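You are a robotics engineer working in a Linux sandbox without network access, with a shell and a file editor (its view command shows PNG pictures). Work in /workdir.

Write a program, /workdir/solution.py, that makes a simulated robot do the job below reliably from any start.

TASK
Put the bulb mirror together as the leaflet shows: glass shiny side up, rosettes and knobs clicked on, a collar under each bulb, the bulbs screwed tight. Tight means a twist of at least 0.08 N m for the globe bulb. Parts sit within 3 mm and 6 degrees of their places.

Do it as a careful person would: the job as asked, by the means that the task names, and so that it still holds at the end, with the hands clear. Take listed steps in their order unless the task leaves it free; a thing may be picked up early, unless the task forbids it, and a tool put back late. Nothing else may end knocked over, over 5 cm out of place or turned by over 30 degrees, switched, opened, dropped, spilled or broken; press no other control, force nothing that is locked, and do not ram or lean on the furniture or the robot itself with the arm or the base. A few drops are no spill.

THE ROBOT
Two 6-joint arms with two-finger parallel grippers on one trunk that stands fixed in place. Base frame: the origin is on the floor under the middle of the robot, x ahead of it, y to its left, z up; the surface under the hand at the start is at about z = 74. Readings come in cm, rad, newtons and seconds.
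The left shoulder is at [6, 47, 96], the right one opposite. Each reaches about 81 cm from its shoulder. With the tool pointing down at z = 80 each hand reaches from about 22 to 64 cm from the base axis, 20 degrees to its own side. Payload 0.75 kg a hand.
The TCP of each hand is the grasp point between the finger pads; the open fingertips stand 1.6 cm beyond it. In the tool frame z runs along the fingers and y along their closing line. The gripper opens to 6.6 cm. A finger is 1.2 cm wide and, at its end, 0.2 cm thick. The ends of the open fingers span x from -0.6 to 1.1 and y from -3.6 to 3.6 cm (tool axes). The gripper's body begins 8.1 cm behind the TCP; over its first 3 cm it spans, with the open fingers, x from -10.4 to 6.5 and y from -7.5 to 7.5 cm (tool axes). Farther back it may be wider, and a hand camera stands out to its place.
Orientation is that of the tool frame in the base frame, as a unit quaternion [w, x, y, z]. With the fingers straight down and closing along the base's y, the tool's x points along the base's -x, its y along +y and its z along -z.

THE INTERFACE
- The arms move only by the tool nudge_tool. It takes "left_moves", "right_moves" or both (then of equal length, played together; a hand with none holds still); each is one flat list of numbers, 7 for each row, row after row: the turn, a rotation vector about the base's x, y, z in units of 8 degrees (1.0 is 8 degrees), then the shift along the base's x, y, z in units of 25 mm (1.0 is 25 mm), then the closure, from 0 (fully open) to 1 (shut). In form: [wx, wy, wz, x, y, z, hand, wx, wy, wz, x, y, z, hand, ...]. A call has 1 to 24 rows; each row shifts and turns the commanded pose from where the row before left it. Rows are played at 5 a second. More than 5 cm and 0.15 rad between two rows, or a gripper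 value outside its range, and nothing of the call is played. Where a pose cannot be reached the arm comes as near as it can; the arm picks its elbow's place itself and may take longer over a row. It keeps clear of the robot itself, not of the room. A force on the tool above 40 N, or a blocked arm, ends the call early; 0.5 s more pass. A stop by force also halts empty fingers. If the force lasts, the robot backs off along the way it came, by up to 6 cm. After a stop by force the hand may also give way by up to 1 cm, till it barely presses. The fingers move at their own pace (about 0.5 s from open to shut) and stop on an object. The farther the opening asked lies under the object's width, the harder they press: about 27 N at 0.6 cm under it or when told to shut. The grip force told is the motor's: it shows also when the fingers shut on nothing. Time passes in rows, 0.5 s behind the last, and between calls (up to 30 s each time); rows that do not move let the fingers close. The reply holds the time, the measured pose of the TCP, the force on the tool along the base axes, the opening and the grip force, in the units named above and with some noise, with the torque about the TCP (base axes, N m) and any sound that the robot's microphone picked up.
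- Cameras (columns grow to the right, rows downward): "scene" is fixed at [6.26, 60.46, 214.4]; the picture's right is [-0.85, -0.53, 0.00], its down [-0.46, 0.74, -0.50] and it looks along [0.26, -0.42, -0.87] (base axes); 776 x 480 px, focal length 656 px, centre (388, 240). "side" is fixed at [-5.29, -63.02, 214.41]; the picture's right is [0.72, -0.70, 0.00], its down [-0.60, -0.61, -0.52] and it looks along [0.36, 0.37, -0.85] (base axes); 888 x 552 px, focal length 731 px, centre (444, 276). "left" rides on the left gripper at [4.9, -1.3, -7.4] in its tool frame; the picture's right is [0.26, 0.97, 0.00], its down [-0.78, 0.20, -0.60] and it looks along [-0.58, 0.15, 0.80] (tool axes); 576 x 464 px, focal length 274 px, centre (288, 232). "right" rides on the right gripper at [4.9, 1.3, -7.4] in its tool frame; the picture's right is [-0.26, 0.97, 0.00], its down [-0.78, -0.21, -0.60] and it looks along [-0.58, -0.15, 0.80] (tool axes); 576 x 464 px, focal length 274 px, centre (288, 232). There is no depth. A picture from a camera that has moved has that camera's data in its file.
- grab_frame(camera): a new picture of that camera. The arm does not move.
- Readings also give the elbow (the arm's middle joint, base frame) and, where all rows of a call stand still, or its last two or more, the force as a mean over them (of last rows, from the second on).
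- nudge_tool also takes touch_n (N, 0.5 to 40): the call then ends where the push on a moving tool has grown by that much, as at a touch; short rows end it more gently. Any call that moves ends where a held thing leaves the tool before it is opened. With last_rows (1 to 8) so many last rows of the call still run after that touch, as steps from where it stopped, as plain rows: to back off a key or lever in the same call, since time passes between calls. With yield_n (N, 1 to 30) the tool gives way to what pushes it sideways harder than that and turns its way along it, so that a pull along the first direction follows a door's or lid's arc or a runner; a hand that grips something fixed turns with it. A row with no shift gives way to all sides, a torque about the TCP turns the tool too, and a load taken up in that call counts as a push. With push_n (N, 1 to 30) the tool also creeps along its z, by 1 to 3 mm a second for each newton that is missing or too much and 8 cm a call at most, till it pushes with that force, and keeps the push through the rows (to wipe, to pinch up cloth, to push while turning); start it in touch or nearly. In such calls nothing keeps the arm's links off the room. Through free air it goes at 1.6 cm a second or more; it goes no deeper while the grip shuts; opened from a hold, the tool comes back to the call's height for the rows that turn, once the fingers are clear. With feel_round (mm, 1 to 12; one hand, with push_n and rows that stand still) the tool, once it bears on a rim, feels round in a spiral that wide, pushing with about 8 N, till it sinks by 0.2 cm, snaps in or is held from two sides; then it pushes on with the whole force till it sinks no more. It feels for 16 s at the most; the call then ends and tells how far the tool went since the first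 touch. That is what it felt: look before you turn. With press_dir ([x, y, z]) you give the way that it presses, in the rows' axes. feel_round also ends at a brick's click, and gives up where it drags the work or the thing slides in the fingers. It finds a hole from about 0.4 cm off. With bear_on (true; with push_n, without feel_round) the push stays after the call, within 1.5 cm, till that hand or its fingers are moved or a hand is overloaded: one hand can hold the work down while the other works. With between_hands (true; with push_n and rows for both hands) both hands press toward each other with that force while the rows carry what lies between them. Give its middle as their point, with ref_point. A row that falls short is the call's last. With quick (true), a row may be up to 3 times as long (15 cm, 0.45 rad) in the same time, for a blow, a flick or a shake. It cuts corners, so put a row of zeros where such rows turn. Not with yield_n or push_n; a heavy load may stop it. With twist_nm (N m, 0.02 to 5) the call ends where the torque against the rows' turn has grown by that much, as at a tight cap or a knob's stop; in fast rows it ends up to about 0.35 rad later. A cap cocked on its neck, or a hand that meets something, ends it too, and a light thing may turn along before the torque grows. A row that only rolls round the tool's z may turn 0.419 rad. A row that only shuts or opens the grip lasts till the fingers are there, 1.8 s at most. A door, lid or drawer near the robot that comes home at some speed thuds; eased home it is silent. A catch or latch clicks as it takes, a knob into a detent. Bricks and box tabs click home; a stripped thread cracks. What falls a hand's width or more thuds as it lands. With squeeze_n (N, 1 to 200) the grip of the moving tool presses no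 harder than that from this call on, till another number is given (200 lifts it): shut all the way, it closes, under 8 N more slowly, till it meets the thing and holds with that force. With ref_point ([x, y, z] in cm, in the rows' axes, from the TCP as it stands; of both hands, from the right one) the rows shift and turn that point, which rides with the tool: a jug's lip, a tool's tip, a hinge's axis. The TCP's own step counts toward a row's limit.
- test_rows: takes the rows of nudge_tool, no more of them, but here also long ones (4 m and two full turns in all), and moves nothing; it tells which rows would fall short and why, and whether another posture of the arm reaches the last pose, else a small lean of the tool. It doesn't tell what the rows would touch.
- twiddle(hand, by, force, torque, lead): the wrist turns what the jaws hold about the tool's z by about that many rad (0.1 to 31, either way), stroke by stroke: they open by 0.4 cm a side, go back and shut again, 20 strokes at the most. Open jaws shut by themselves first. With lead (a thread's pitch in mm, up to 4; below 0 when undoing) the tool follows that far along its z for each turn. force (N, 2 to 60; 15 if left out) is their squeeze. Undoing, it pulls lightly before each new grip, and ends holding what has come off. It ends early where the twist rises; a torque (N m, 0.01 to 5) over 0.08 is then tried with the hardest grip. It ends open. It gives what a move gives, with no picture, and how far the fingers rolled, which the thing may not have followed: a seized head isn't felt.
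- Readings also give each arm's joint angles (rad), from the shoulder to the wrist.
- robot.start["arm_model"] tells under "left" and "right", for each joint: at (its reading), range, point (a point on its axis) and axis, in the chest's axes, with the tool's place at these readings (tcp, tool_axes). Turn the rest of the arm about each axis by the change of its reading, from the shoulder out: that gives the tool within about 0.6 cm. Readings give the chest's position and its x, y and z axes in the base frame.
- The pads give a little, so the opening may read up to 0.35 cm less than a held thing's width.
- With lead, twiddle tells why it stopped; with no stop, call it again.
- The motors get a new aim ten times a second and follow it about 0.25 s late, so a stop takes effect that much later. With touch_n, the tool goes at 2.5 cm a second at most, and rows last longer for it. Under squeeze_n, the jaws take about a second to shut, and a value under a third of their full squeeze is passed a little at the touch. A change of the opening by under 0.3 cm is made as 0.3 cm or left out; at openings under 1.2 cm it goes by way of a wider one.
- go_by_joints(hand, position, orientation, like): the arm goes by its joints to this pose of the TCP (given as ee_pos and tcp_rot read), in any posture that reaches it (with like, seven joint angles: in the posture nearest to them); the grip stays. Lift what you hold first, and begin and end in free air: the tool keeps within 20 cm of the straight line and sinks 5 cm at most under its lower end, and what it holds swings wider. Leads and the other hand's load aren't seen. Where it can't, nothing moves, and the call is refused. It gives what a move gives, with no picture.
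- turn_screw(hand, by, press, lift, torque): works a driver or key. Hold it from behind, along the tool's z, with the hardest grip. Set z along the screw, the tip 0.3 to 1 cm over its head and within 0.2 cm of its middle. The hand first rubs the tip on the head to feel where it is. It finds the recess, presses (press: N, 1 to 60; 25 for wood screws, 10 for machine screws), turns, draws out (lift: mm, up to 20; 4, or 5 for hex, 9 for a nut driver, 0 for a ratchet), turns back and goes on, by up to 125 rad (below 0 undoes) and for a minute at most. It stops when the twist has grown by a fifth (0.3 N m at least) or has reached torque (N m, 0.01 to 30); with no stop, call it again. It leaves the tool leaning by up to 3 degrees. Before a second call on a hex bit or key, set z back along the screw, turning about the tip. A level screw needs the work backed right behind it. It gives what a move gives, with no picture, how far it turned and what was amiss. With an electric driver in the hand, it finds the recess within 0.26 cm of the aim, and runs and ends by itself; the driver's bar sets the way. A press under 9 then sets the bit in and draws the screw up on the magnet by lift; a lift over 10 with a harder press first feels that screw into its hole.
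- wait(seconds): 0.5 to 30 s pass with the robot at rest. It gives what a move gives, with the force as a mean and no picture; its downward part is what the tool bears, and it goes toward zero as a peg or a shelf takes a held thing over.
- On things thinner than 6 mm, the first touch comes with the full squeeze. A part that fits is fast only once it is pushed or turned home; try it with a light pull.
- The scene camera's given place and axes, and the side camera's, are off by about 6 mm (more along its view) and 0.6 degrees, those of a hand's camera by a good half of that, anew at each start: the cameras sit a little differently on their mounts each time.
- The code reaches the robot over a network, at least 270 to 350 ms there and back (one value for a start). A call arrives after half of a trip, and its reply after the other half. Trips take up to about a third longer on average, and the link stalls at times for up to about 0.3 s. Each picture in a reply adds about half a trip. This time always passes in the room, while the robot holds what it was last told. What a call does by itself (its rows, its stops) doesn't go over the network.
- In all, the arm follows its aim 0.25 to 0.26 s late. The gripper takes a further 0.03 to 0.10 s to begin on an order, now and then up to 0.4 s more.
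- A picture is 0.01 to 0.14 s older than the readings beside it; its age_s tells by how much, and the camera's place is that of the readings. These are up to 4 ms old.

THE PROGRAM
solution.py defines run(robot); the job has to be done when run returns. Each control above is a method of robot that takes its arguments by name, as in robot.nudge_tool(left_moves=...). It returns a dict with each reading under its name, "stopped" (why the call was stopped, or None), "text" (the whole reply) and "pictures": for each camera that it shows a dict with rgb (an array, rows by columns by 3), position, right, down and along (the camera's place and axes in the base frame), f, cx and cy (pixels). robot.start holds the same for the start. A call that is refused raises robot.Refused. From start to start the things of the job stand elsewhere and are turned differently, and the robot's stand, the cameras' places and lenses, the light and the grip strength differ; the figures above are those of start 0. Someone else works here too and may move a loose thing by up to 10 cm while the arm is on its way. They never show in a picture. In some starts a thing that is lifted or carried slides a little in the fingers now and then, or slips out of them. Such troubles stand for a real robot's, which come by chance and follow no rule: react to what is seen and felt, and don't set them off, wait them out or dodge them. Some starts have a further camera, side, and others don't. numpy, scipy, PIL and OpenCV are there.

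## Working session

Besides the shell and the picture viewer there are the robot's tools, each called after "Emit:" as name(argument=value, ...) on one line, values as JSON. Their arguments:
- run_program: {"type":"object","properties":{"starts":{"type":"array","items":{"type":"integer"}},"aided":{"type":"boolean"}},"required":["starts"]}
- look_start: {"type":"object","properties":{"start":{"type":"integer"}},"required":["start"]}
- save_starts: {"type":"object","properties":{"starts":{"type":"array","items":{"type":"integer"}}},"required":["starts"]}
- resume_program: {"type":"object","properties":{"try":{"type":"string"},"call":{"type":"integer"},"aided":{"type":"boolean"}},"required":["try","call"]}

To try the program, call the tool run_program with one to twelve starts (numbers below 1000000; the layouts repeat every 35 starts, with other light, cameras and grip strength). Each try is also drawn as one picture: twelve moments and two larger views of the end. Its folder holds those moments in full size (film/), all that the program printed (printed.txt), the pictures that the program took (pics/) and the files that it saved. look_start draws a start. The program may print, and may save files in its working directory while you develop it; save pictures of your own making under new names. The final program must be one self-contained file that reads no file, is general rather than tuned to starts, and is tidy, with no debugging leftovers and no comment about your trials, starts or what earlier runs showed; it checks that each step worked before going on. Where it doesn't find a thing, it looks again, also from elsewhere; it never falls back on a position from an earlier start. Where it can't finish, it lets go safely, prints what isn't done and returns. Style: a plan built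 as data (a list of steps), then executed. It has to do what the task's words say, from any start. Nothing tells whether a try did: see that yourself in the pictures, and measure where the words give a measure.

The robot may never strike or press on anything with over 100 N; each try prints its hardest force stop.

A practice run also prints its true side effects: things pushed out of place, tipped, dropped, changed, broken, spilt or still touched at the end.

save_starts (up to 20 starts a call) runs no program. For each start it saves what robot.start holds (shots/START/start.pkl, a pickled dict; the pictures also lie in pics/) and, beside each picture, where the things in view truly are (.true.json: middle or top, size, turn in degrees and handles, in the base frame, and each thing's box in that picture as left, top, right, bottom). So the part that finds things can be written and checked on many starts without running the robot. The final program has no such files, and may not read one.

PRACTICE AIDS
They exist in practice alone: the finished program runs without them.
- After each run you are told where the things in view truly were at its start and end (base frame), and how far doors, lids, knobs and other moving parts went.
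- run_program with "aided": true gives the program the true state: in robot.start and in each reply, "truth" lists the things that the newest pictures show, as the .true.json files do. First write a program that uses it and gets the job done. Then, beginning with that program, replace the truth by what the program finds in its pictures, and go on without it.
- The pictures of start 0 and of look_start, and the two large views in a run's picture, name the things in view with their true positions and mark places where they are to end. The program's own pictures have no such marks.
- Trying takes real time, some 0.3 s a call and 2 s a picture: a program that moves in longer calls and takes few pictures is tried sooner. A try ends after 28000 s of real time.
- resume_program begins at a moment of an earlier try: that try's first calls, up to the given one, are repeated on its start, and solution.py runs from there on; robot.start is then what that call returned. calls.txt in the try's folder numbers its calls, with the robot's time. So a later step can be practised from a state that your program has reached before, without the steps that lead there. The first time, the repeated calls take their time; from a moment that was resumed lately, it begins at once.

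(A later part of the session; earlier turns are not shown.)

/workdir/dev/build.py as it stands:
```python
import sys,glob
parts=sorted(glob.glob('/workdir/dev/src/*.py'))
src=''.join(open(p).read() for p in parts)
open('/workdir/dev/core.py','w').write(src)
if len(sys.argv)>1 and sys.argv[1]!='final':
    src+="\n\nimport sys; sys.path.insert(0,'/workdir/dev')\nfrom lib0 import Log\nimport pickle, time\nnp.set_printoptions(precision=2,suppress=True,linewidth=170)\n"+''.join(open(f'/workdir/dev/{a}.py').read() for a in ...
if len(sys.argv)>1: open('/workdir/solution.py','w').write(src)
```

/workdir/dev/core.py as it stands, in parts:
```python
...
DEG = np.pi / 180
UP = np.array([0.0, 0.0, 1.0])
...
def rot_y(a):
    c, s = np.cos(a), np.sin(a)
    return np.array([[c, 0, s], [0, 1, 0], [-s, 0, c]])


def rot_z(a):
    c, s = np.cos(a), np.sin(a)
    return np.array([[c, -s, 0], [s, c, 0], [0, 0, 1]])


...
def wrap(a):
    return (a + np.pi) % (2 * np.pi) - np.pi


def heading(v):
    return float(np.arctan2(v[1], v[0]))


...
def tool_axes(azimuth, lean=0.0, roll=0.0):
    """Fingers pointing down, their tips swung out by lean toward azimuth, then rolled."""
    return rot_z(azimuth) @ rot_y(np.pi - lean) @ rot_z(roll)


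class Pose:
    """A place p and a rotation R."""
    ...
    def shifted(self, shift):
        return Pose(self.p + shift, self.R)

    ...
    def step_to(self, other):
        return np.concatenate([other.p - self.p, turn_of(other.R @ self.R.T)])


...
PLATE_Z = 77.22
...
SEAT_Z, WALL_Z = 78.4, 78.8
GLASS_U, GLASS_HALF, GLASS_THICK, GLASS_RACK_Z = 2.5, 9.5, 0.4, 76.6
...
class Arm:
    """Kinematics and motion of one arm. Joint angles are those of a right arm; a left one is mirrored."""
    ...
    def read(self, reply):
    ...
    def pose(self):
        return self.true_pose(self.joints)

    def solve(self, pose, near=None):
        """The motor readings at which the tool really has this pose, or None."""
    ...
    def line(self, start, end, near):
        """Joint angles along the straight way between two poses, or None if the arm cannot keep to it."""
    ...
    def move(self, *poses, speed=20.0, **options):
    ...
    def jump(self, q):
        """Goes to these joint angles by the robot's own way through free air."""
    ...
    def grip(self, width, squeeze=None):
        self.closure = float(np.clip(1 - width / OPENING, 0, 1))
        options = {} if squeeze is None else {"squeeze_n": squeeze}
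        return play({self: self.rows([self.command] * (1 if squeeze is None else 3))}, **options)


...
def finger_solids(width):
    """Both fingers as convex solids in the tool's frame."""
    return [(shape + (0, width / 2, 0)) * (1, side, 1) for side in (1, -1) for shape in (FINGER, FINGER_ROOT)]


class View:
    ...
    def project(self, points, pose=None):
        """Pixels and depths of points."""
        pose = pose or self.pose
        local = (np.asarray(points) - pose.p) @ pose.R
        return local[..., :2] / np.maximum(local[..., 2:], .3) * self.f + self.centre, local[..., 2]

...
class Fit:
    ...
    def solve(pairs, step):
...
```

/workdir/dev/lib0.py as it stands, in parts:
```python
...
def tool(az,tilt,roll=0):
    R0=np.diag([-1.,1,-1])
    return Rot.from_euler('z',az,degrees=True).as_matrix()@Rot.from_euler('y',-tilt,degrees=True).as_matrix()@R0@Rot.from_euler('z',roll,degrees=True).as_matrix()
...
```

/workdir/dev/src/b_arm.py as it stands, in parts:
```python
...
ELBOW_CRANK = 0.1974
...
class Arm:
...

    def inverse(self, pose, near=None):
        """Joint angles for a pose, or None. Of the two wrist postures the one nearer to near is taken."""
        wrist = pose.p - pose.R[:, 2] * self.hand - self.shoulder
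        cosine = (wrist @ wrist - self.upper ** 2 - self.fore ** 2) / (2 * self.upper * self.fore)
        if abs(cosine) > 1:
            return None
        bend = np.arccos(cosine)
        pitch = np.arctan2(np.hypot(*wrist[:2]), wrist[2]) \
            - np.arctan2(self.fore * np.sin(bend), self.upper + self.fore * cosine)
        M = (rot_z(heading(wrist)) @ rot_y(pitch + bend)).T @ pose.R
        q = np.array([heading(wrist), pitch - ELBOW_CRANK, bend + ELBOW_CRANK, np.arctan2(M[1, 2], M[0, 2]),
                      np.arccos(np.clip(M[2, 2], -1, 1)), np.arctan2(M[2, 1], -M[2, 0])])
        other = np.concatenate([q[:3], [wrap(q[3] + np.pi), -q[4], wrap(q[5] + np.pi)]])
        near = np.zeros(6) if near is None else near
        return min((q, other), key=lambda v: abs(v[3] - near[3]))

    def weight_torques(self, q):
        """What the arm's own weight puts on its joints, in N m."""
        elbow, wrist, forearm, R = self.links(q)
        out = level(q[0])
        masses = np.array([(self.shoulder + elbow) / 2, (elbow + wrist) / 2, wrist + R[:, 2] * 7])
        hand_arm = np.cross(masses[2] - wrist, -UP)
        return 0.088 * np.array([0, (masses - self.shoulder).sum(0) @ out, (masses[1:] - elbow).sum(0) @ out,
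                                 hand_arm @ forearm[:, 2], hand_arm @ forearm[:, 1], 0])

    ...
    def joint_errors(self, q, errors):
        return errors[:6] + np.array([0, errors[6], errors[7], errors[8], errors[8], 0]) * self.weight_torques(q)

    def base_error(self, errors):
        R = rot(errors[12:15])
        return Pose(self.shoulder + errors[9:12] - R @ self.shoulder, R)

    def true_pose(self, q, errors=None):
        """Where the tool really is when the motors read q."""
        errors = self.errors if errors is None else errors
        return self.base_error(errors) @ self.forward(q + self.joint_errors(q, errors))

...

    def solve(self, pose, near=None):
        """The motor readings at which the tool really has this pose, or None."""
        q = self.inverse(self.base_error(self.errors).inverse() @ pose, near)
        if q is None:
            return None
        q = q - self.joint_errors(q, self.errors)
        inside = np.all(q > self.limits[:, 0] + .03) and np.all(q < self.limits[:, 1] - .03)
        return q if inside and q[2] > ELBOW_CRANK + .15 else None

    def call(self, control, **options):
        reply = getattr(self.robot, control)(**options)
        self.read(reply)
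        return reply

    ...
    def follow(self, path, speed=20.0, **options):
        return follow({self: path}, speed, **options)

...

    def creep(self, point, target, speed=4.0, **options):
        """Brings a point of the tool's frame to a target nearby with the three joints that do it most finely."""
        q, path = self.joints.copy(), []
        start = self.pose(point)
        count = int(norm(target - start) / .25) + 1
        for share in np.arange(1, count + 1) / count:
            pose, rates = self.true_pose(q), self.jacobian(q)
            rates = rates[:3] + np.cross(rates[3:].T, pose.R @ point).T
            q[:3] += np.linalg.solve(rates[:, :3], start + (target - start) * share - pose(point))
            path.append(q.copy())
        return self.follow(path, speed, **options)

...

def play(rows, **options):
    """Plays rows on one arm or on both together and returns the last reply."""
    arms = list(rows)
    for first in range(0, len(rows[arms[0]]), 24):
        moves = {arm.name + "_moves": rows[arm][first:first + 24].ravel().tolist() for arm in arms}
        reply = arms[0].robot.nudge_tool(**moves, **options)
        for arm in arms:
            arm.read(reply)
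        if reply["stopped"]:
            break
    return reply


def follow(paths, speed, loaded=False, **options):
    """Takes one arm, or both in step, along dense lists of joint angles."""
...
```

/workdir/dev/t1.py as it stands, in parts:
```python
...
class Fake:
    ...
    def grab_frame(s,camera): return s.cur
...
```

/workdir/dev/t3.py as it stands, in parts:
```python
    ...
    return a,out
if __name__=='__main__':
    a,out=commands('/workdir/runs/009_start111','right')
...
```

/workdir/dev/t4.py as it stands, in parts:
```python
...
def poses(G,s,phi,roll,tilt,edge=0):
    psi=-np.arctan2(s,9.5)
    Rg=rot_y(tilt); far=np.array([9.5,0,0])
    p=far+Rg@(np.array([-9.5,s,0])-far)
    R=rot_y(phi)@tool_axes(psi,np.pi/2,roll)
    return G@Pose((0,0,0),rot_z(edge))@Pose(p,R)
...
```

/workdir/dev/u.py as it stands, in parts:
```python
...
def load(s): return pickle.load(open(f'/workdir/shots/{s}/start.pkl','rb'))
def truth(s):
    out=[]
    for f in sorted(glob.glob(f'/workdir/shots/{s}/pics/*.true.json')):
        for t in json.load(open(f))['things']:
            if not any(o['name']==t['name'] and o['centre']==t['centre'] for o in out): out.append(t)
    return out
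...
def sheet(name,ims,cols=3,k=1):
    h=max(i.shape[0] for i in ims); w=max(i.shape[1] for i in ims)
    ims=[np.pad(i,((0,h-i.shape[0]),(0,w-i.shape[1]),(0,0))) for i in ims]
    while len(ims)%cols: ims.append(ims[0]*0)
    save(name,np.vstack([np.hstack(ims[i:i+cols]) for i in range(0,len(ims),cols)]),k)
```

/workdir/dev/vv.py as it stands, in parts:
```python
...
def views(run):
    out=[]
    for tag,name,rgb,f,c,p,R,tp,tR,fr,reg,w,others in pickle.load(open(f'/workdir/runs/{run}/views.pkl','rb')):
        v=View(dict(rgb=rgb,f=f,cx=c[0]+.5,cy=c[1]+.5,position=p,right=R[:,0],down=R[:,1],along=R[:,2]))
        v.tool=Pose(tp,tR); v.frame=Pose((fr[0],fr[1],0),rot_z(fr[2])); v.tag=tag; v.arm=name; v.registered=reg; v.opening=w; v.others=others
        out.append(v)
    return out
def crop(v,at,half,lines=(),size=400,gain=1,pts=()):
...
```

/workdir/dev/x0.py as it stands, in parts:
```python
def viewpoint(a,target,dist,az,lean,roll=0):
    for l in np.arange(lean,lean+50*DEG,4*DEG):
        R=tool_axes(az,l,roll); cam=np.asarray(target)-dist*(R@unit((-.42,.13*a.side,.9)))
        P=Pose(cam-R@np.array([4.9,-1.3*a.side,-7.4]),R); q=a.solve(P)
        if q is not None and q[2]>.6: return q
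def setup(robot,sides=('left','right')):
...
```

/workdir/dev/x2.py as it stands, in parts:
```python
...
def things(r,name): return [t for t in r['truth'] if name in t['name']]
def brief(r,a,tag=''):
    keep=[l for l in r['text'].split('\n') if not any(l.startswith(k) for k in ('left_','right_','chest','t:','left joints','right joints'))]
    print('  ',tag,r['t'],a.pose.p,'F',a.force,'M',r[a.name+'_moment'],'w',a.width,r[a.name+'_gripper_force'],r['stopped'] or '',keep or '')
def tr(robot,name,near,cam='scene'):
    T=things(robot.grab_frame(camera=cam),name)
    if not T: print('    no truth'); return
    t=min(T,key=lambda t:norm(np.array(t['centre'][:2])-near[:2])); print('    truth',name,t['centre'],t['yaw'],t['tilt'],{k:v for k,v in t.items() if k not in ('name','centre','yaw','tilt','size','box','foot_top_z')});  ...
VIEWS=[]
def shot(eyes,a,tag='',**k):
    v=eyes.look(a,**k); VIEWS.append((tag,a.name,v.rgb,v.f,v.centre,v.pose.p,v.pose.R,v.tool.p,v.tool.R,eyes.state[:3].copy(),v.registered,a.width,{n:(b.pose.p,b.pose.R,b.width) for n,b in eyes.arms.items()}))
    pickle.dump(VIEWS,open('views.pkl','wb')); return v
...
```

View /workdir/v/a.png

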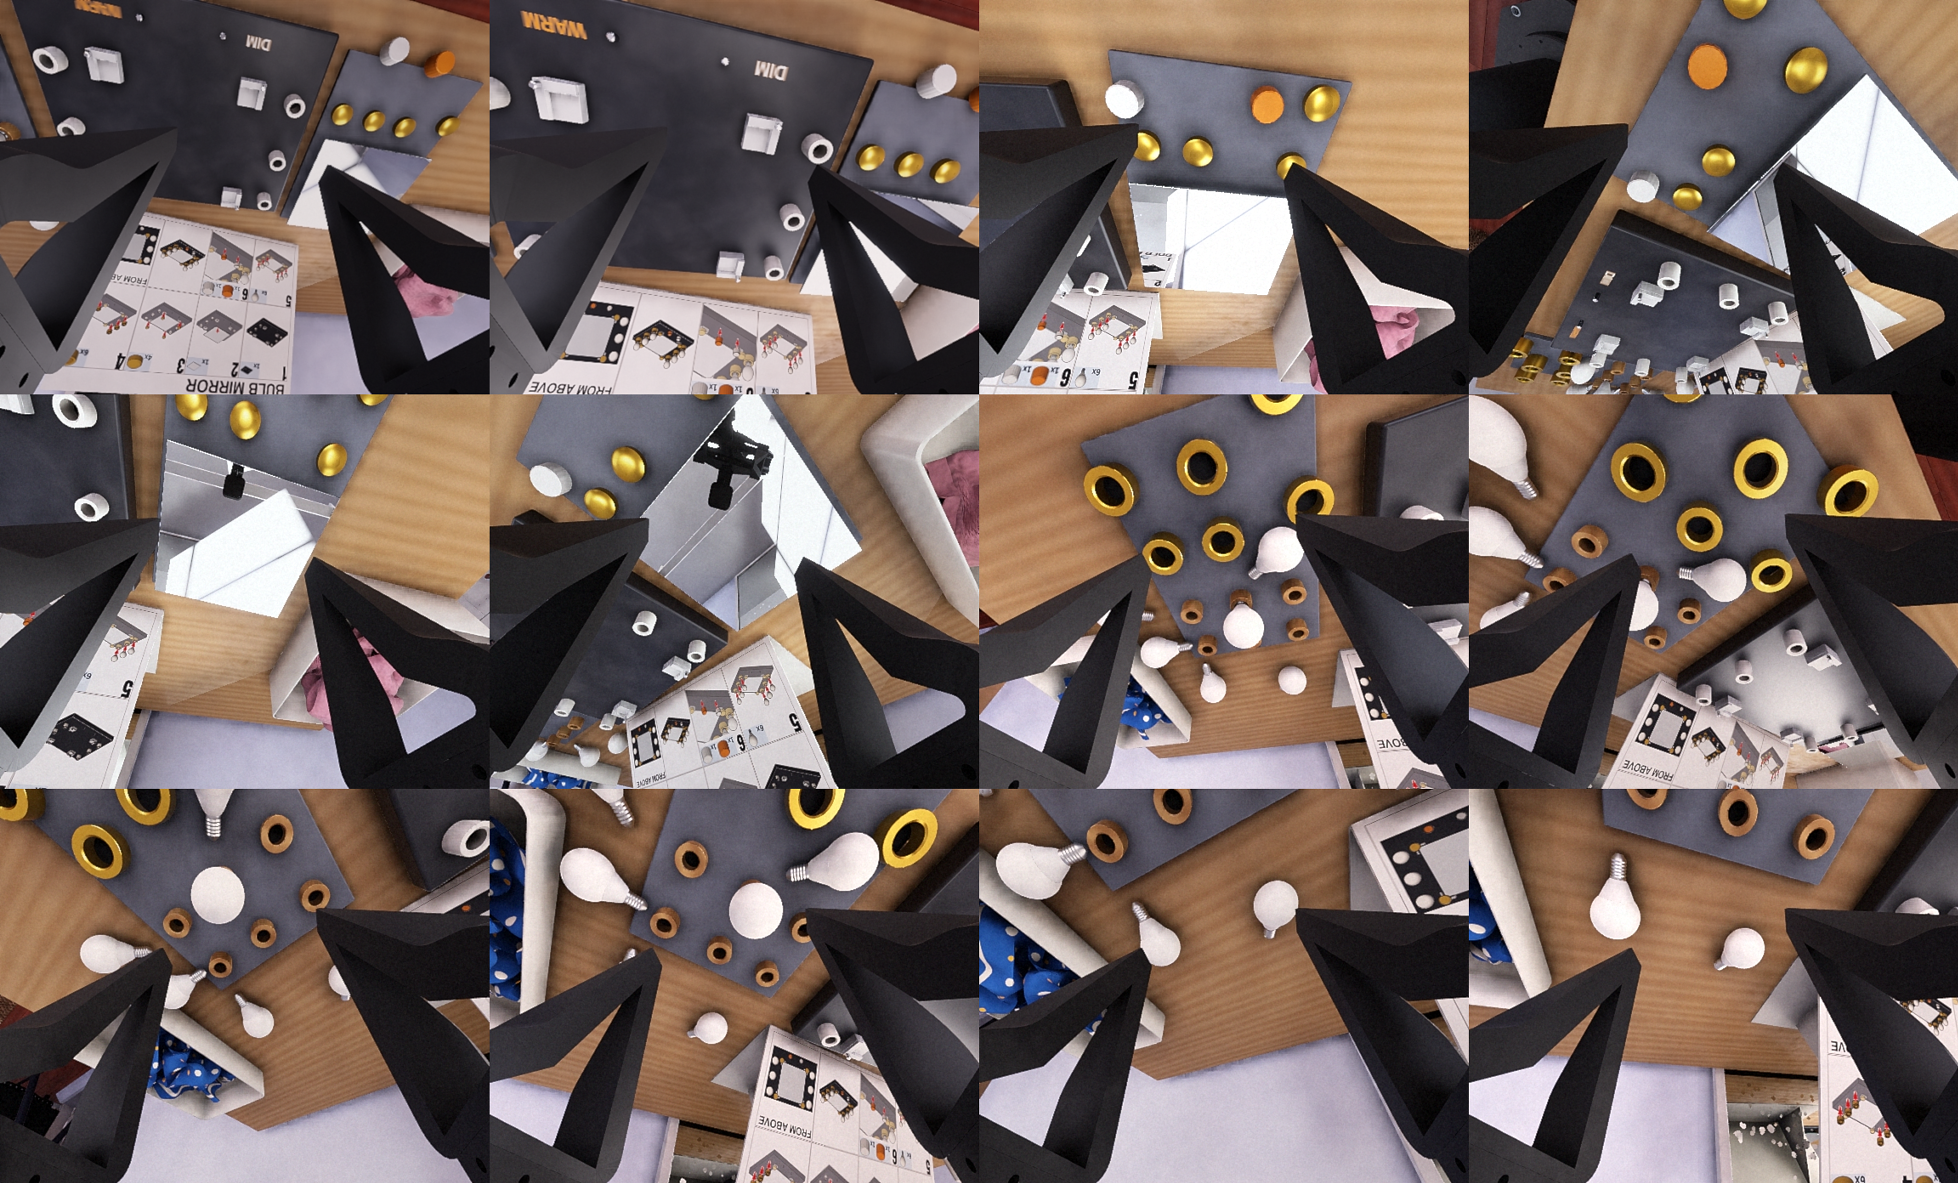

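```bash
cd /workdir/dev; cat > p0.py <<'EOF'
from vv import *
W=views('014_start365')[12:]; T=truth(15)
ims=[]
def best(p,arm,k=0):
    c=[(v.project(np.array(p))[1],i) for i,v in enumerate(W) if v.arm==arm and 60<v.project(np.array(p))[0][0]<520 and 50<v.project(np.array(p))[0][1]<200]
    return W[sorted(c)[k][1]]
for t in [t for t in T if 'globe' in t['name']][:4]+[t for t in T if 'collar' in t['name']][:2]:
    v=best(t['centre'],'right'); ims.append(crop(v,t['centre'],5,pts=[t['centre']],size=330))
V=views('012_start111'); V2=views('012_start146')
for v in [v for v in V if v.tag=='aimed']+[v for v in V2 if v.tag=='aimed']:
    ims.append(crop(v,v.tool((0,0,1.5)),4.2,size=330))
sheet('a',ims,5)
EOF
python3 p0.py
```

```text
(no output)
```

View /workdir/v/a.png

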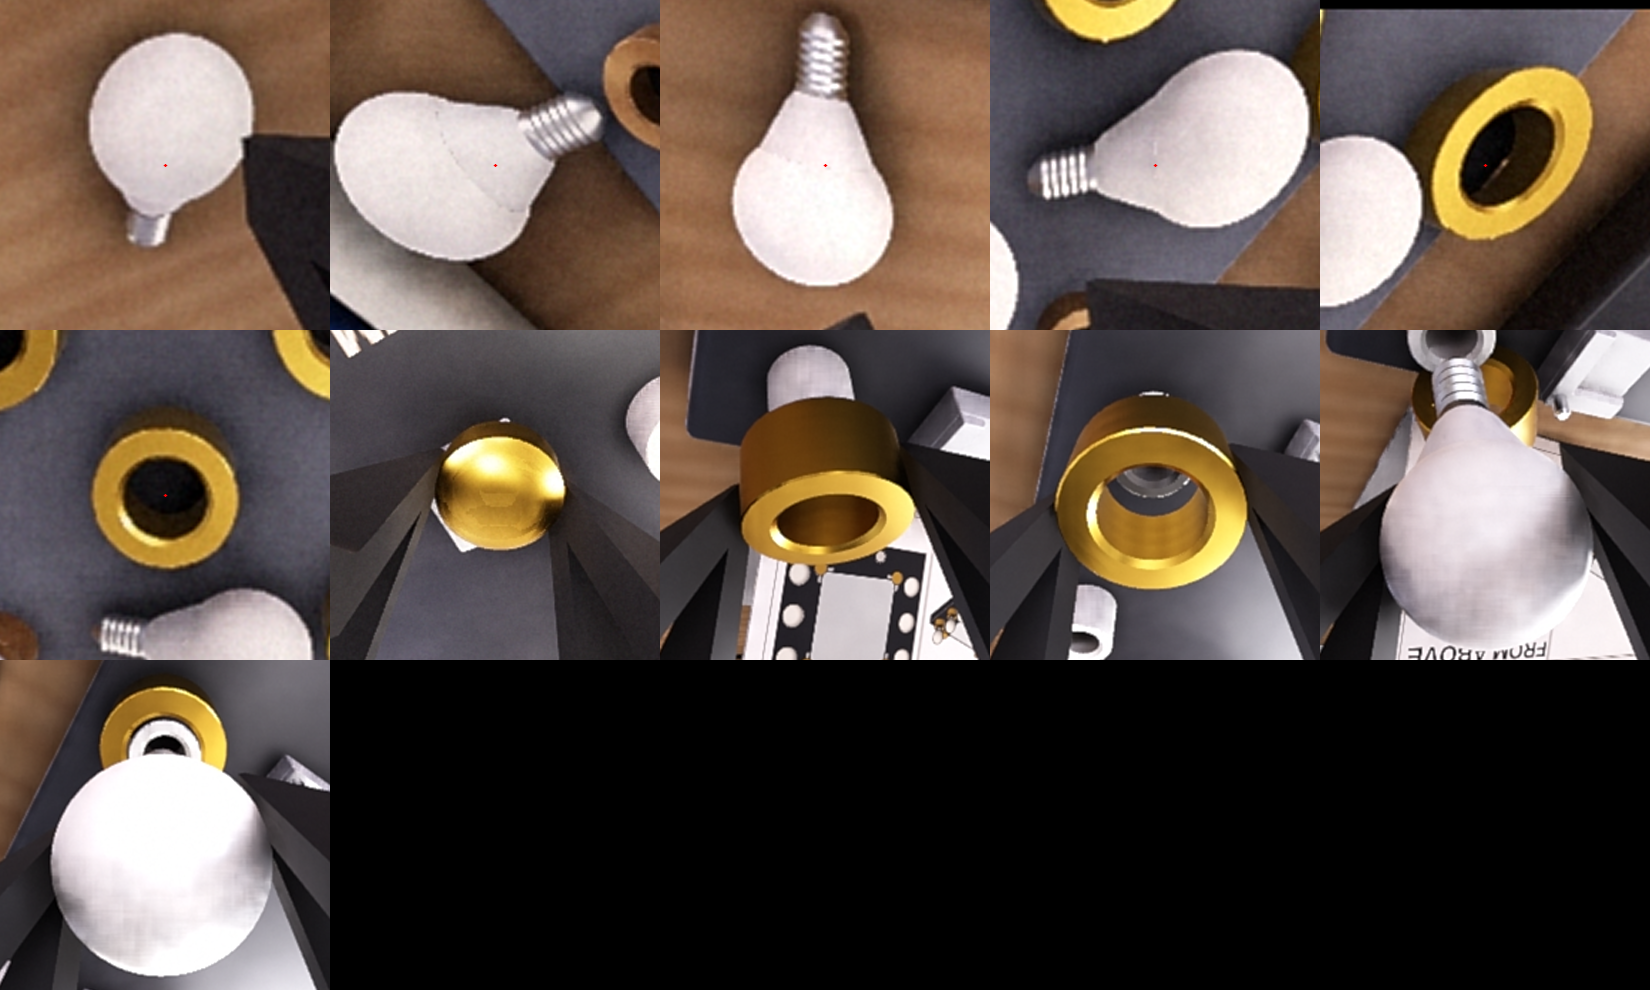

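```bash
cd /workdir; cat > dev/x9.py <<'EOF'
def edge_grip(H,tilt,pitch,psi,roll,d,s=0,w=None,back=0,down=0):
    pitch=max(pitch,tilt); gap=pitch-tilt
    reach=d*np.cos(psi)+.5*abs(np.sin(psi))
    if w is None: w=(.4+reach*np.sin(gap))/np.cos(gap)
    R=rot_y(pitch)@tool_axes(psi,np.pi/2,roll)
    E=np.array([-19*np.cos(tilt)-back,s,19*np.sin(tilt)-down])
    return H@Pose(E+rot_y(pitch)[:,2]*w/2-R@np.array([.35,0,1.6-d]),R)
def chain(a,poses,q):
    out=[q]
    for A,B in zip(poses,poses[1:]):
        p=a.line(A,B,out[-1])
        if p is None: return None
        out+=p
    return np.array(out)
def glass_truth(robot):
    r=robot.grab_frame(camera='scene'); g=things(r,'glass')[0]; f=things(r,'frame')[0]
    print('    glass',g['centre'],g['yaw'],g['tilt'],g['foot_top_z'],'frame',f['centre'],f['yaw']); return g
def e_glass(robot,pitch,top,d,psi):
    arms,eyes=setup(robot); a=arms['left']; b=arms['right']; F=eyes.frame
    g=things(robot.start,'glass')[0]; G=Pose((*g['centre'][:2],76.6),rot_z(((g['yaw']+45)%90-45)*DEG))
    H0=G@Pose((9.5,0,0)); H1=F@Pose((GLASS_U+9.64,0,SEAT_Z)); W=3.2
    best=None
    for roll in (np.pi/2,-np.pi/2):
        e=lambda H,t,**k: edge_grip(H,t,pitch,psi,roll,d,**k)
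        come=[e(H0,0,w=W,back=2.2).shifted(UP*8),e(H0,0,w=W,back=2.2),e(H0,0,w=W,back=.1)]
        up=[e(H0,t) for t in np.linspace(0,top,12)]
        down=[e(H1@Pose((-.4*np.sin(t)-.05,0,0)),t) for t in np.linspace(top,4*DEG,12)]
        carry=[up[-1].shifted(UP*5),down[0].shifted(UP*3.2)]
        for n in (0,2.5,-2.5):
            q=a.solve(come[0],np.array([0,0,0,n,0,0]))
            P=None if q is None else chain(a,come+up+carry+down,q)
            if P is not None:
                c=abs(np.diff(P,axis=0)).sum()
                print(roll,n,c,P.min(0),P.max(0))
                if best is None or c<best[0]: best=(c,roll,q,come,up,carry,down)
    _,roll,q,come,up,carry,down=best; e=lambda H,t,**k: edge_grip(H,t,pitch,psi,roll,d,**k)
    a.grip(W); a.jump(q); a.move(come[1],speed=8); shot(eyes,a,'low'); brief(a.move(come[2],speed=3),a,'under'); print(a.pose.step_to(come[2]))
    a.closure=1; brief(a.move(up[0],speed=1,squeeze_n=12),a,'clamp'); brief(a.grip(0,12),a,'clamp'); glass_truth(robot)
    brief(a.move(*up[1:6],speed=5,loaded=True),a,'half'); glass_truth(robot)
    brief(a.move(*up[6:],speed=5,loaded=True),a,'top'); brief(a.grip(0,200),a,'shut');  glass_truth(robot)
    brief(a.move(carry[0],speed=5),a,'lifted'); glass_truth(robot); shot(eyes,a,'held',register=False)
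    brief(a.move(carry[1],speed=10),a,'over'); glass_truth(robot)
    b.jump(viewpoint(b,F((6,0,84)),32,50*DEG,30*DEG)); shot(eyes,b,'check')
    brief(a.move(down[0],speed=3),a,'set'); print(a.pose.step_to(down[0])); glass_truth(robot); shot(eyes,b,'set')
    k=sum(t>=pitch-.01 for t in np.linspace(top,4*DEG,12))
    if k>1: a.move(*down[1:k],speed=5,loaded=True)
    a.grip(0,6); brief(a.move(*down[k:],speed=5,loaded=True),a,'down'); glass_truth(robot); shot(eyes,b,'down')
    tipz=lambda: a.pose(finger_solids(a.width)[0][:4])[:,2].min().round(2), 
    a.closure=1-W/6.6; brief(a.move(e(H1,4*DEG,w=W),speed=1.5,squeeze_n=200),a,'open'); glass_truth(robot)
    low=min(a.pose(s[:4])[:,2].min() for s in finger_solids(a.width)[::2]); print('tip',low)
    P=a.pose.shifted(UP*(PLATE_Z+.2-low)); a.move(P,speed=2); brief(a.move(P.shifted(-F.R[:,0]*2.5),speed=2),a,'out'); glass_truth(robot)
    a.move(a.pose.shifted(UP*10),speed=10); shot(eyes,b,'end'); a.jump(viewpoint(a,G.p,28,-30*DEG,0)); shot(eyes,a,'rack')
EXP={11:lambda r:e_glass(r,45*DEG,45*DEG,1.6,-25*DEG),12:lambda r:e_glass(r,45*DEG,60*DEG,1.3,-25*DEG),13:lambda r:e_glass(r,50*DEG,50*DEG,1.9,-20*DEG)}
EOF
python3 - <<'EOF'
import re
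s=open('/workdir/dev/x2.py').read()
s=s.replace("print('  ',tag,r['t'],a.pose.p,'F',a.force,'M',r[a.name+'_moment'],'w',a.width,r[a.name+'_gripper_force'],r['stopped'] or '',keep or '')","print(tag,a.force,'w',a.width,r[a.name+'_gripper_force'],r['stopped'] or '',keep or '')")
open('/workdir/dev/x2.py','w').write(s)
EOF
python3 dev/build.py x0 x2 x9
```

```text
(no output)
```

Emit:
run_program(starts=[391,426,461], aided=true)

```text
start 391: the program ran to its end; ended at 57 s after 39 calls; force stops 0; side effects: none; picture: runs/015_start391/film.png
truly, at the start (base frame, cm): bulb mirror frame middle [45.0, 4.3, 76.8], turned -90.0 degrees; square looking glass middle [50.5, 36.3, 76.8], turned -90.0 degrees; bulb collar middle [40.8, -20.9, 75.9], turned -90.0 degrees; bulb collar middle [36.8, -27.5, 75.9], turned -42.0 degrees; bulb collar middle [41.6, -35.3, 75.9], turned 82.0 degrees; bulb collar middle [28.5, -19.8, 75.7], turned 37.0 degrees; bulb collar middle [28.3, -27.1, 75.6], turned 74.0 degrees; bulb collar middle [31.4, -34.9, 75.9], turned 48.0 degrees; globe bulb middle [66.2, -35.5, 75.7], turned -163.0 degrees; globe bulb middle [62.3, -38.3, 75.7], turned -10.0 degrees; globe bulb middle [71.2, -22.4, 75.7], turned -31.0 degrees; globe bulb middle [49.8, -20.9, 78.6], turned -90.0 degrees; globe bulb middle [49.8, -27.5, 78.6], turned -90.0 degrees; globe bulb middle [49.8, -34.1, 78.6], turned -90.0 degrees; corner rosette middle [36.4, 44.6, 75.5], turned 21.0 degrees; corner rosette middle [37.4, 38.9, 75.5], turned -90.0 degrees
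truly, at the end (base frame, cm): bulb mirror frame middle [45.0, 4.3, 76.8], turned -90.0 degrees; square looking glass middle [50.5, 36.3, 76.8], turned -90.0 degrees; bulb collar middle [40.8, -20.9, 75.9], turned -90.0 degrees; bulb collar middle [36.8, -27.5, 75.9], turned -42.0 degrees; bulb collar middle [41.6, -35.3, 75.9], turned 82.0 degrees; bulb collar middle [28.5, -19.8, 75.7], turned 37.0 degrees; bulb collar middle [28.3, -27.1, 75.6], turned 74.0 degrees; bulb collar middle [31.4, -34.9, 75.9], turned 48.0 degrees; globe bulb middle [66.2, -35.5, 75.7], turned -163.0 degrees; globe bulb middle [62.3, -38.3, 75.7], turned -10.0 degrees; globe bulb middle [71.2, -22.4, 75.7], turned -31.0 degrees; globe bulb middle [49.8, -20.9, 78.6], turned -90.0 degrees; globe bulb middle [49.8, -27.5, 78.6], turned -90.0 degrees; globe bulb middle [49.8, -34.1, 78.6], turned -90.0 degrees; corner rosette middle [36.4, 44.6, 75.5], turned 21.0 degrees; corner rosette middle [37.4, 38.9, 75.5], turned -90.0 degrees
left [353, 270, 335, 416, 467, 356]
right [292, 280, 291, 368, 459, 431]
Traceback (most recent call last):
  File "solution.py", line 847, in run
    try: EXP[START%1000//35 if START>=35 else 0](robot)
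         ~~~~~~~~~~~~~~~~~~~~~~~~~~~~~~~~~~~~~~~^^^^^^^
  File "solution.py", line 902, in <lambda>
    EXP={11:lambda r:e_glass(r,45*DEG,45*DEG,1.6,-25*DEG),12:lambda r:e_glass(r,45*DEG,60*DEG,1.3,-25*DEG),13:lambda r:e_glass(r,50*DEG,50*DEG,1.9,-20*DEG)}
                     ~~~~~~~^^^^^^^^^^^^^^^^^^^^^^^^^^^^^
  File "solution.py", line 885, in e_glass
    _,roll,q,come,up,carry,down=best; e=lambda H,t,**k: edge_grip(H,t,pitch,psi,roll,d,**k)
    ^^^^^^^^^^^^^^^^^^^^^^^^^^^
TypeError: cannot unpack non-iterable NoneType object

start 426: the program ran to its end; ended at 55 s after 39 calls; force stops 0; side effects: none; picture: runs/015_start426/film.png
truly, at the start (base frame, cm): bulb mirror frame middle [45.0, 4.3, 76.8], turned -90.0 degrees; square looking glass middle [50.5, 36.3, 76.8], turned -90.0 degrees; bulb collar middle [40.8, -20.9, 75.9], turned -90.0 degrees; bulb collar middle [36.8, -27.5, 75.9], turned -42.0 degrees; bulb collar middle [41.6, -35.3, 75.9], turned 82.0 degrees; bulb collar middle [28.5, -19.8, 75.7], turned 37.0 degrees; bulb collar middle [28.3, -27.1, 75.6], turned 74.0 degrees; bulb collar middle [31.4, -34.9, 75.9], turned 48.0 degrees; globe bulb middle [66.2, -35.5, 75.7], turned -163.0 degrees; globe bulb middle [62.3, -38.3, 75.7], turned -10.0 degrees; globe bulb middle [71.2, -22.4, 75.7], turned -31.0 degrees; globe bulb middle [49.8, -20.9, 78.6], turned -90.0 degrees; globe bulb middle [49.8, -27.5, 78.6], turned -90.0 degrees; globe bulb middle [49.8, -34.1, 78.6], turned -90.0 degrees; corner rosette middle [36.4, 44.6, 75.5], turned 21.0 degrees; corner rosette middle [37.4, 38.9, 75.5], turned -90.0 degrees
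truly, at the end (base frame, cm): bulb mirror frame middle [45.0, 4.3, 76.8], turned -90.0 degrees; square looking glass middle [50.5, 36.3, 76.8], turned -90.0 degrees; bulb collar middle [40.8, -20.9, 75.9], turned -90.0 degrees; bulb collar middle [36.8, -27.5, 75.9], turned -42.0 degrees; bulb collar middle [41.6, -35.3, 75.9], turned 82.0 degrees; bulb collar middle [28.5, -19.8, 75.7], turned 37.0 degrees; bulb collar middle [28.3, -27.1, 75.6], turned 74.0 degrees; bulb collar middle [31.4, -34.9, 75.9], turned 48.0 degrees; globe bulb middle [66.2, -35.5, 75.7], turned -163.0 degrees; globe bulb middle [62.3, -38.3, 75.7], turned -10.0 degrees; globe bulb middle [71.2, -22.4, 75.7], turned -31.0 degrees; globe bulb middle [49.8, -20.9, 78.6], turned -90.0 degrees; globe bulb middle [49.8, -27.5, 78.6], turned -90.0 degrees; globe bulb middle [49.8, -34.1, 78.6], turned -90.0 degrees; corner rosette middle [36.4, 44.6, 75.5], turned 21.0 degrees; corner rosette middle [37.4, 38.9, 75.5], turned -90.0 degrees
left [314, 319, 326, 399, 492, 382]
right [297, 259, 305, 420, 460, 343]
Traceback (most recent call last):
  File "solution.py", line 847, in run
    try: EXP[START%1000//35 if START>=35 else 0](robot)
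         ~~~~~~~~~~~~~~~~~~~~~~~~~~~~~~~~~~~~~~~^^^^^^^
  File "solution.py", line 902, in <lambda>
    EXP={11:lambda r:e_glass(r,45*DEG,45*DEG,1.6,-25*DEG),12:lambda r:e_glass(r,45*DEG,60*DEG,1.3,-25*DEG),13:lambda r:e_glass(r,50*DEG,50*DEG,1.9,-20*DEG)}
                                                                      ~~~~~~~^^^^^^^^^^^^^^^^^^^^^^^^^^^^^
  File "solution.py", line 885, in e_glass
    _,roll,q,come,up,carry,down=best; e=lambda H,t,**k: edge_grip(H,t,pitch,psi,roll,d,**k)
    ^^^^^^^^^^^^^^^^^^^^^^^^^^^
TypeError: cannot unpack non-iterable NoneType object

start 461: the program ran to its end; ended at 56 s after 39 calls; force stops 0; side effects: none; picture: runs/015_start461/film.png
truly, at the start (base frame, cm): bulb mirror frame middle [45.0, 4.3, 76.8], turned -90.0 degrees; square looking glass middle [50.5, 36.3, 76.8], turned -90.0 degrees; bulb collar middle [40.8, -20.9, 75.9], turned -90.0 degrees; bulb collar middle [36.8, -27.5, 75.9], turned -42.0 degrees; bulb collar middle [41.6, -35.3, 75.9], turned 82.0 degrees; bulb collar middle [28.5, -19.8, 75.7], turned 37.0 degrees; bulb collar middle [28.3, -27.1, 75.6], turned 74.0 degrees; bulb collar middle [31.4, -34.9, 75.9], turned 48.0 degrees; globe bulb middle [66.2, -35.5, 75.7], turned -163.0 degrees; globe bulb middle [62.3, -38.3, 75.7], turned -10.0 degrees; globe bulb middle [71.2, -22.4, 75.7], turned -31.0 degrees; globe bulb middle [49.8, -20.9, 78.6], turned -90.0 degrees; globe bulb middle [49.8, -27.5, 78.6], turned -90.0 degrees; globe bulb middle [49.8, -34.1, 78.6], turned -90.0 degrees; corner rosette middle [36.4, 44.6, 75.5], turned 21.0 degrees; corner rosette middle [37.4, 38.9, 75.5], turned -90.0 degrees
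truly, at the end (base frame, cm): bulb mirror frame middle [45.0, 4.3, 76.8], turned -90.0 degrees; square looking glass middle [50.5, 36.3, 76.8], turned -90.0 degrees; bulb collar middle [40.8, -20.9, 75.9], turned -90.0 degrees; bulb collar middle [36.8, -27.5, 75.9], turned -42.0 degrees; bulb collar middle [41.6, -35.3, 75.9], turned 82.0 degrees; bulb collar middle [28.5, -19.8, 75.7], turned 37.0 degrees; bulb collar middle [28.3, -27.1, 75.6], turned 74.0 degrees; bulb collar middle [31.4, -34.9, 75.9], turned 48.0 degrees; globe bulb middle [66.2, -35.5, 75.7], turned -163.0 degrees; globe bulb middle [62.3, -38.3, 75.7], turned -10.0 degrees; globe bulb middle [71.2, -22.4, 75.7], turned -31.0 degrees; globe bulb middle [49.8, -20.9, 78.6], turned -90.0 degrees; globe bulb middle [49.8, -27.5, 78.6], turned -90.0 degrees; globe bulb middle [49.8, -34.1, 78.6], turned -90.0 degrees; corner rosette middle [36.4, 44.6, 75.5], turned 21.0 degrees; corner rosette middle [37.4, 38.9, 75.5], turned -90.0 degrees
left [311, 264, 322, 403, 463, 357]
right [302, 273, 307, 401, 497, 386]
Traceback (most recent call last):
  File "solution.py", line 847, in run
    try: EXP[START%1000//35 if START>=35 else 0](robot)
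         ~~~~~~~~~~~~~~~~~~~~~~~~~~~~~~~~~~~~~~~^^^^^^^
  File "solution.py", line 902, in <lambda>
    EXP={11:lambda r:e_glass(r,45*DEG,45*DEG,1.6,-25*DEG),12:lambda r:e_glass(r,45*DEG,60*DEG,1.3,-25*DEG),13:lambda r:e_glass(r,50*DEG,50*DEG,1.9,-20*DEG)}
                                                                                                                       ~~~~~~~^^^^^^^^^^^^^^^^^^^^^^^^^^^^^
  File "solution.py", line 885, in e_glass
    _,roll,q,come,up,carry,down=best; e=lambda H,t,**k: edge_grip(H,t,pitch,psi,roll,d,**k)
    ^^^^^^^^^^^^^^^^^^^^^^^^^^^
TypeError: cannot unpack non-iterable NoneType object
```

```bash
cd /workdir/dev; cat > t5.py <<'EOF'
from vv import *
exec(open('x9.py').read().split('def glass_truth')[0])
class Rb: pass
rb=Rb(); rb.start=load(0); a=Arm(rb,'left')
def lay(s_):
    T=truth(s_); f=[t for t in T if 'frame' in t['name']][0]; g=[t for t in T if 'glass' in t['name']][0]
    return Pose((*f['centre'][:2],0),rot_z((f['yaw']+90)*DEG)),Pose((*g['centre'][:2],76.6),rot_z(((g['yaw']+45)%90-45)*DEG))
if __name__=='__main__':
  for s_ in (6,2,8,11,19):
    F,G=lay(s_); H1=F@Pose((GLASS_U+9.64,0,SEAT_Z))
    for psi in (-40,-20,0,20):
        out=f'{s_} psi {psi}: '
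        for H in (G@Pose((9.5,0,0)),H1):
            for t in (0,25,45):
                P=edge_grip(H,t*DEG,45*DEG,psi*DEG,np.pi/2,1.6); q=a.solve(P)
                out+=' None' if q is None else ' [%4.0f %4.0f %4.0f b%.1f]'%(*q[3:]/DEG,q[2])
            out+=' |'
        print(out)
EOF
python3 t5.py
```

```text
6 psi -40:  [  58  -53   50 b2.5] [  72  -46   29 b2.4] [  86  -43    9 b2.3] | [  -7  -28   61 b2.0] [  -7  -16   63 b2.0] [  14   -6   44 b1.9] |
6 psi -20:  [  19  -40   67 b2.5] [  35  -23   50 b2.5] [  73  -14   12 b2.4] | [ -79  -25  124 b1.8] [  78   24  -28 b1.8] [  57   25   -3 b1.7] |
6 psi 0:  [ -35  -34  100 b2.5] [ -59  -21  128 b2.5] [  83   16   -9 b2.3] | [  63   47  -22 b1.6] [  56   51   -9 b1.5] [  50   54    3 b1.4] |
6 psi 20:  [ -82  -43  132 b2.3] [  83   43  -25 b2.3] [  72   43   -6 b2.2] | [  51   73   -9 b1.2] [  50   78   -1 b1.1] [  49   82    9 b0.9] |
2 psi -40:  [  54  -58   59 b2.6] [  68  -48   36 b2.6] [  83  -43   14 b2.5] | [ -17  -33   66 b2.1] [ -22  -21   73 b2.1] [ -22   -9   77 b2.0] |
2 psi -20:  [  14  -48   71 b2.7] [  26  -26   57 b2.7] [  61  -14   22 b2.5] | [ -80  -30  119 b1.9] [  80   29  -36 b1.9] [  63   28  -14 b1.8] |
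2 psi 0:  [ -37  -41   95 b2.6] [ -61  -25  125 b2.6] [  87   19  -17 b2.5] | [  63   49  -28 b1.7] [  56   53  -16 b1.6] [  52   56   -4 b1.5] |
2 psi 20:  [ -83  -46  124 b2.5] [  81   45  -31 b2.4] [  72   46  -12 b2.3] | [  50   75  -14 b1.3] [  49   80   -7 b1.2] [  49   83    3 b1.1] |
8 psi -40:  [  81  -55   45 b2.4] [ -88   54 -155 b2.4] [ -80   54 -172 b2.2] | [  15  -39   52 b2.3] [  26  -25   41 b2.3] [  54  -17   13 b2.1] |
8 psi -20:  [  45  -43   64 b2.6] [  67  -31   36 b2.5] [ -89   27 -173 b2.4] | [ -41  -26   94 b2.2] [ -68  -16  124 b2.2] [  69   13   -9 b2.0] |
8 psi 0:  [  -6  -38   91 b2.6] [ -11  -17   98 b2.6] [ -62   -3  149 b2.4] | [  83   37  -39 b2.0] [  68   39  -18 b1.9] [  57   41   -1 b1.8] |
8 psi 20:  [ -56  -43  119 b2.5] [ -77  -34  147 b2.5] [  84   32   -7 b2.3] | [  60   59  -20 b1.7] [  56   64   -9 b1.7] [  54   67    2 b1.5] |
11 psi -40:  [  69  -46   32 b2.1] [  82  -43   14 b2.1] None | [  17  -19   45 b1.7] [  42  -10   20 b1.7] [ -67   10  130 b1.5] |
11 psi -20:  [  33  -27   54 b2.2] [  59  -17   27 b2.1] [ -78   16  162 b2.0] | [  90   17  -35 b1.6] [  58   19   -1 b1.5] [  36   25   25 b1.3] |
11 psi 0:  [ -38  -22  112 b2.2] [ -73  -14  150 b2.1] [  56   14   23 b1.9] | [  58   44   -6 b1.3] [  51   49    6 b1.2] [  43   54   19 b1.0] |
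11 psi 20:  [ -86  -38  150 b2.0] [  78   39  -10 b2.0] [  66   41    8 b1.8] | [  51   74    6 b0.8] [  49   80   15 b0.7] None |
19 psi -40:  [  52  -40   35 b2.0] [  68  -33   16 b2.0] [  87  -31   -7 b1.9] | [   8   -8   50 b1.4] [ -56    3  115 b1.3] [ -20   13   80 b1.2] |
19 psi -20:  [   7  -21   67 b2.1] [  23   -9   52 b2.0] [ -50    6  125 b1.9] | [  59   24   -5 b1.2] [  43   29   14 b1.1] [  29   37   31 b0.9] |
19 psi 0:  [ -72  -24  135 b2.0] [  80   23  -13 b1.9] [  56   25   15 b1.8] | [  47   56    9 b0.7] [  42   63   19 b0.6] None |
19 psi 20:  [  75   46  -19 b1.7] [  66   49   -4 b1.7] [  59   52   10 b1.5] | None None None |
```

```bash
cd /workdir; python3 - <<'EOF'
s=open('dev/src/b_arm.py').read()
a=s.index('    def inverse(self'); b=s.index('    def weight_torques')
s=s[:a]+'''    def inverse(self, pose):
        """Joint angles for a pose, in both postures of the wrist."""
        wrist = pose.p - pose.R[:, 2] * self.hand - self.shoulder
        cosine = (wrist @ wrist - self.upper ** 2 - self.fore ** 2) / (2 * self.upper * self.fore)
        if abs(cosine) > 1:
            return []
        bend = np.arccos(cosine)
        pitch = np.arctan2(np.hypot(*wrist[:2]), wrist[2]) \\
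            - np.arctan2(self.fore * np.sin(bend), self.upper + self.fore * cosine)
        M = (rot_z(heading(wrist)) @ rot_y(pitch + bend)).T @ pose.R
        q = np.array([heading(wrist), pitch - ELBOW_CRANK, bend + ELBOW_CRANK, np.arctan2(M[1, 2], M[0, 2]),
                      np.arccos(np.clip(M[2, 2], -1, 1)), np.arctan2(M[2, 1], -M[2, 0])])
        return [q, np.concatenate([q[:3], [wrap(q[3] + np.pi), -q[4], wrap(q[5] + np.pi)]])]

'''+s[b:]
a=s.index('    def solve(self'); b=s.index('    def call(self')
s=s[:a]+'''    def postures(self, pose):
        """All motor readings at which the tool really has this pose."""
        found = [q - self.joint_errors(q, self.errors) for q in self.inverse(self.base_error(self.errors).inverse() @ pose)]
        return [q for q in found if np.all(q > self.limits[:, 0] + .03) and np.all(q < self.limits[:, 1] - .03)
                and q[2] > ELBOW_CRANK + .15]

    def solve(self, pose, near=np.zeros(6)):
        return min(self.postures(pose), key=lambda q: abs(q - near)[3:] @ (2, 1, .5), default=None)

'''+s[b:]
s=s.replace('''    def creep(self''','''    def sweep(self, q, speed=20.0, **options):
        return self.follow(blend(self.joints, q), speed, **options)

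    def creep(self''')
s=s.replace('''def play(rows''','''def blend(start, end):
    """Joint angles in even steps between two postures."""
    return list(np.linspace(start, end, int(abs(end - start).max() / .05) + 2)[1:])


def play(rows''')
open('dev/src/b_arm.py','w').write(s)
s=open('dev/x9.py').read()
a=s.index("def e_glass"); b=s.index("    a.grip(W); a.jump(q)")
s=s[:a]+'''def glass_plan(a,H0,H1,pitch,top,d,W,psis):
    best=None
    for psi,roll in itertools.product(psis,(np.pi/2,-np.pi/2)):
        e=lambda H,t,**k: edge_grip(H,t,pitch,psi,roll,d,**k)
        come=[e(H0,0,w=W,back=2.2).shifted(UP*8),e(H0,0,w=W,back=2.2),e(H0,0,w=W,back=.1)]
        up=[e(H0,t) for t in np.linspace(0,top,12)]
        down=[e(H1@Pose((-.4*np.sin(t)-.05,0,0)),t) for t in np.linspace(top,4*DEG,12)]
        carry=[up[-1].shifted(UP*5),down[0].shifted(UP*3.2)]
        A=[chain(a,come+up+carry[:1],q) for q in a.postures(come[0])]; B=[chain(a,carry[1:]+down,q) for q in a.postures(carry[1])]
        for P,Q in itertools.product(A,B):
            if P is None or Q is None: continue
            c=abs(np.diff(np.vstack([P,Q]),axis=0)).sum()+5*max(0,.3-min(abs(P[:,4]).min(),abs(Q[:,4]).min()))
            if best is None or c<best[0]: best=(c,psi,roll,P[0],Q[0],come,up,carry,down)
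    return best
def e_glass(robot,pitch,top,d):
    arms,eyes=setup(robot); a=arms['left']; b=arms['right']; F=eyes.frame
    g=things(robot.start,'glass')[0]; G=Pose((*g['centre'][:2],76.6),rot_z(((g['yaw']+45)%90-45)*DEG))
    H0=G@Pose((9.5,0,0)); H1=F@Pose((GLASS_U+9.64,0,SEAT_Z)); W=3.2
    c,psi,roll,q,q2,come,up,carry,down=glass_plan(a,H0,H1,pitch,top,d,W,np.arange(-40,21,10)*DEG); print(c,psi/DEG,roll,q,q2)
    e=lambda H,t,**k: edge_grip(H,t,pitch,psi,roll,d,**k)
'''+s[b:]
s=s.replace("a.move(carry[1],speed=10),a,'over');","a.sweep(q2,speed=10),a,'over'); print(a.joints-q2);")
s=s.replace(",-25*DEG)",")").replace(",-20*DEG)",")")
open('dev/x9.py','w').write(s)
EOF
python3 dev/build.py x0 x2 x9; cd dev; cat > t6.py <<'EOF'
from t5 import *
exec('def glass_plan'+open('x9.py').read().split('def glass_plan')[1].split('def e_glass')[0])
for s_ in (6,0,2,7,8,11,12,18,19,23,29):
    F,G=lay(s_); H1=F@Pose((GLASS_U+9.64,0,SEAT_Z))
    for pitch,top in ((45,45),(45,60)):
        r=glass_plan(a,G@Pose((9.5,0,0)),H1,pitch*DEG,top*DEG,1.6,3.2,np.arange(-40,21,10)*DEG)
        if r is None: print(s_,None); continue
        c,psi,roll,q,q2,come,up,carry,down=r
        q1=chain(a,come+up+carry[:1],q)[-1]; hold=up[-1].inverse()@G@Pose((9.5,0,0),rot_y(top*DEG))
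        low=min((a.true_pose(x)@hold)([(0,9.5,0),(0,-9.5,0)])[:,2].min() for x in blend(q1,q2))
        print(s_,top,'c %.1f psi %.0f roll %.0f low %.1f'%(c,psi/DEG,roll/DEG,low),q1,q2)
EOF
python3 t6.py
```

```text
6 45 c 8.3 psi 20 roll 90 low 81.6 [-0.58  0.07  2.1   1.1   0.82  0.12] [-1.12  0.8   0.9   0.85  1.5   0.21]
6 60 c 13.6 psi 10 roll -90 low 81.6 [-0.38  0.11  1.8  -2.67 -0.86  0.9 ] [-0.97  0.8   0.67 -2.61 -1.51  0.57]
0 45 c 9.9 psi 0 roll -90 low 81.6 [-0.64  0.09  2.04 -2.19 -0.53  0.22] [-1.14  0.88  0.73 -2.4  -1.24  0.29]
0 60 c 20.7 psi -30 roll 90 low 81.6 [-0.29  0.16  1.8   2.5  -0.65 -1.29] [-0.91  0.69  0.94  0.05  0.78  0.78]
2 45 c 8.4 psi 20 roll 90 low 81.6 [-0.67 -0.05  2.25  1.1   0.87  0.03] [-1.2   0.71  1.07  0.84  1.51  0.1 ]
2 60 c 11.9 psi 20 roll -90 low 81.6 [-0.52  0.03  1.92 -2.47 -1.02  0.64] [-1.07  0.83  0.64 -2.52 -1.72  0.49]
7 45 c 8.6 psi -40 roll -90 low 81.6 [ 0.39  0.12  2.15 -1.27  1.   -0.06] [-0.57  0.21  2.02 -1.74  0.3  -0.19]
7 60 c 12.5 psi -40 roll -90 low 80.3 [ 0.32  0.21  1.81 -0.94  1.13 -0.62] [-0.49  0.29  1.68 -0.85  0.59 -1.22]
8 45 c 8.9 psi -40 roll -90 low 81.6 [ 0.39  0.1   2.18 -1.28  0.98 -0.05] [-0.57  0.16  2.09 -1.89  0.27 -0.07]
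8 60 c 12.6 psi 20 roll 90 low 81.6 [-0.23  0.07  1.88  0.63  0.86  0.9 ] [-0.85  0.58  1.11  0.62  1.42  0.54]
11 45 c 9.4 psi 10 roll 90 low 81.6 [-0.38  0.25  1.82  0.9   0.56  0.46] [-0.94  0.91  0.67  0.77  1.29  0.43]
11 60 c 15.1 psi -40 roll -90 low 80.2 [ 0.05  0.46  1.42 -0.9   1.01 -0.92] [-0.59  0.67  1.06 -0.52  0.69 -1.69]
12 45 c 9.8 psi 10 roll -90 low 81.6 [-0.5   0.19  1.91 -2.18 -0.59  0.35] [-1.05  0.99  0.52 -2.38 -1.39  0.44]
12 60 c 17.3 psi -40 roll 90 low 80.0 [-0.06  0.35  1.58  2.22 -0.93 -0.92] [-0.72  0.68  1.03  2.72 -0.67 -1.83]
18 45 c 9.2 psi 20 roll 90 low 81.6 [-0.29 -0.05  2.26  1.18  0.62  0.2 ] [-1.09  0.39  1.63  0.89  1.28 -0.02]
18 60 c 12.2 psi 20 roll 90 low 81.6 [-0.22  0.07  1.88  0.63  0.87  0.89] [-0.94  0.46  1.31  0.63  1.42  0.4 ]
19 45 c 13.2 psi -10 roll 90 low 81.6 [-0.45  0.29  1.77  0.46  0.33  0.82] [-0.97  0.98  0.54  0.56  1.02  0.56]
19 60 c 18.5 psi -40 roll -90 low 81.1 [-0.16  0.47  1.39 -0.86  0.86 -1.09] [-0.72  0.99  0.45 -0.33  0.91 -1.97]
23 45 c 8.5 psi 20 roll 90 low 81.6 [-0.44  0.    2.2   1.14  0.71  0.16] [-1.14  0.52  1.42  0.88  1.31  0.07]
23 60 c 11.7 psi 20 roll 90 low 81.6 [-0.35  0.12  1.81  0.64  0.93  0.81] [-1.01  0.62  1.04  0.62  1.5   0.49]
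29 45 c 8.7 psi 20 roll 90 low 81.6 [-0.31  0.26  1.83  1.04  0.65  0.39] [-0.92  0.89  0.74  0.85  1.45  0.36]
29 60 c 14.1 psi -40 roll -90 low 79.8 [ 0.16  0.49  1.36 -0.89  1.12 -0.85] [-0.52  0.53  1.3  -0.6   0.61 -1.59]
```

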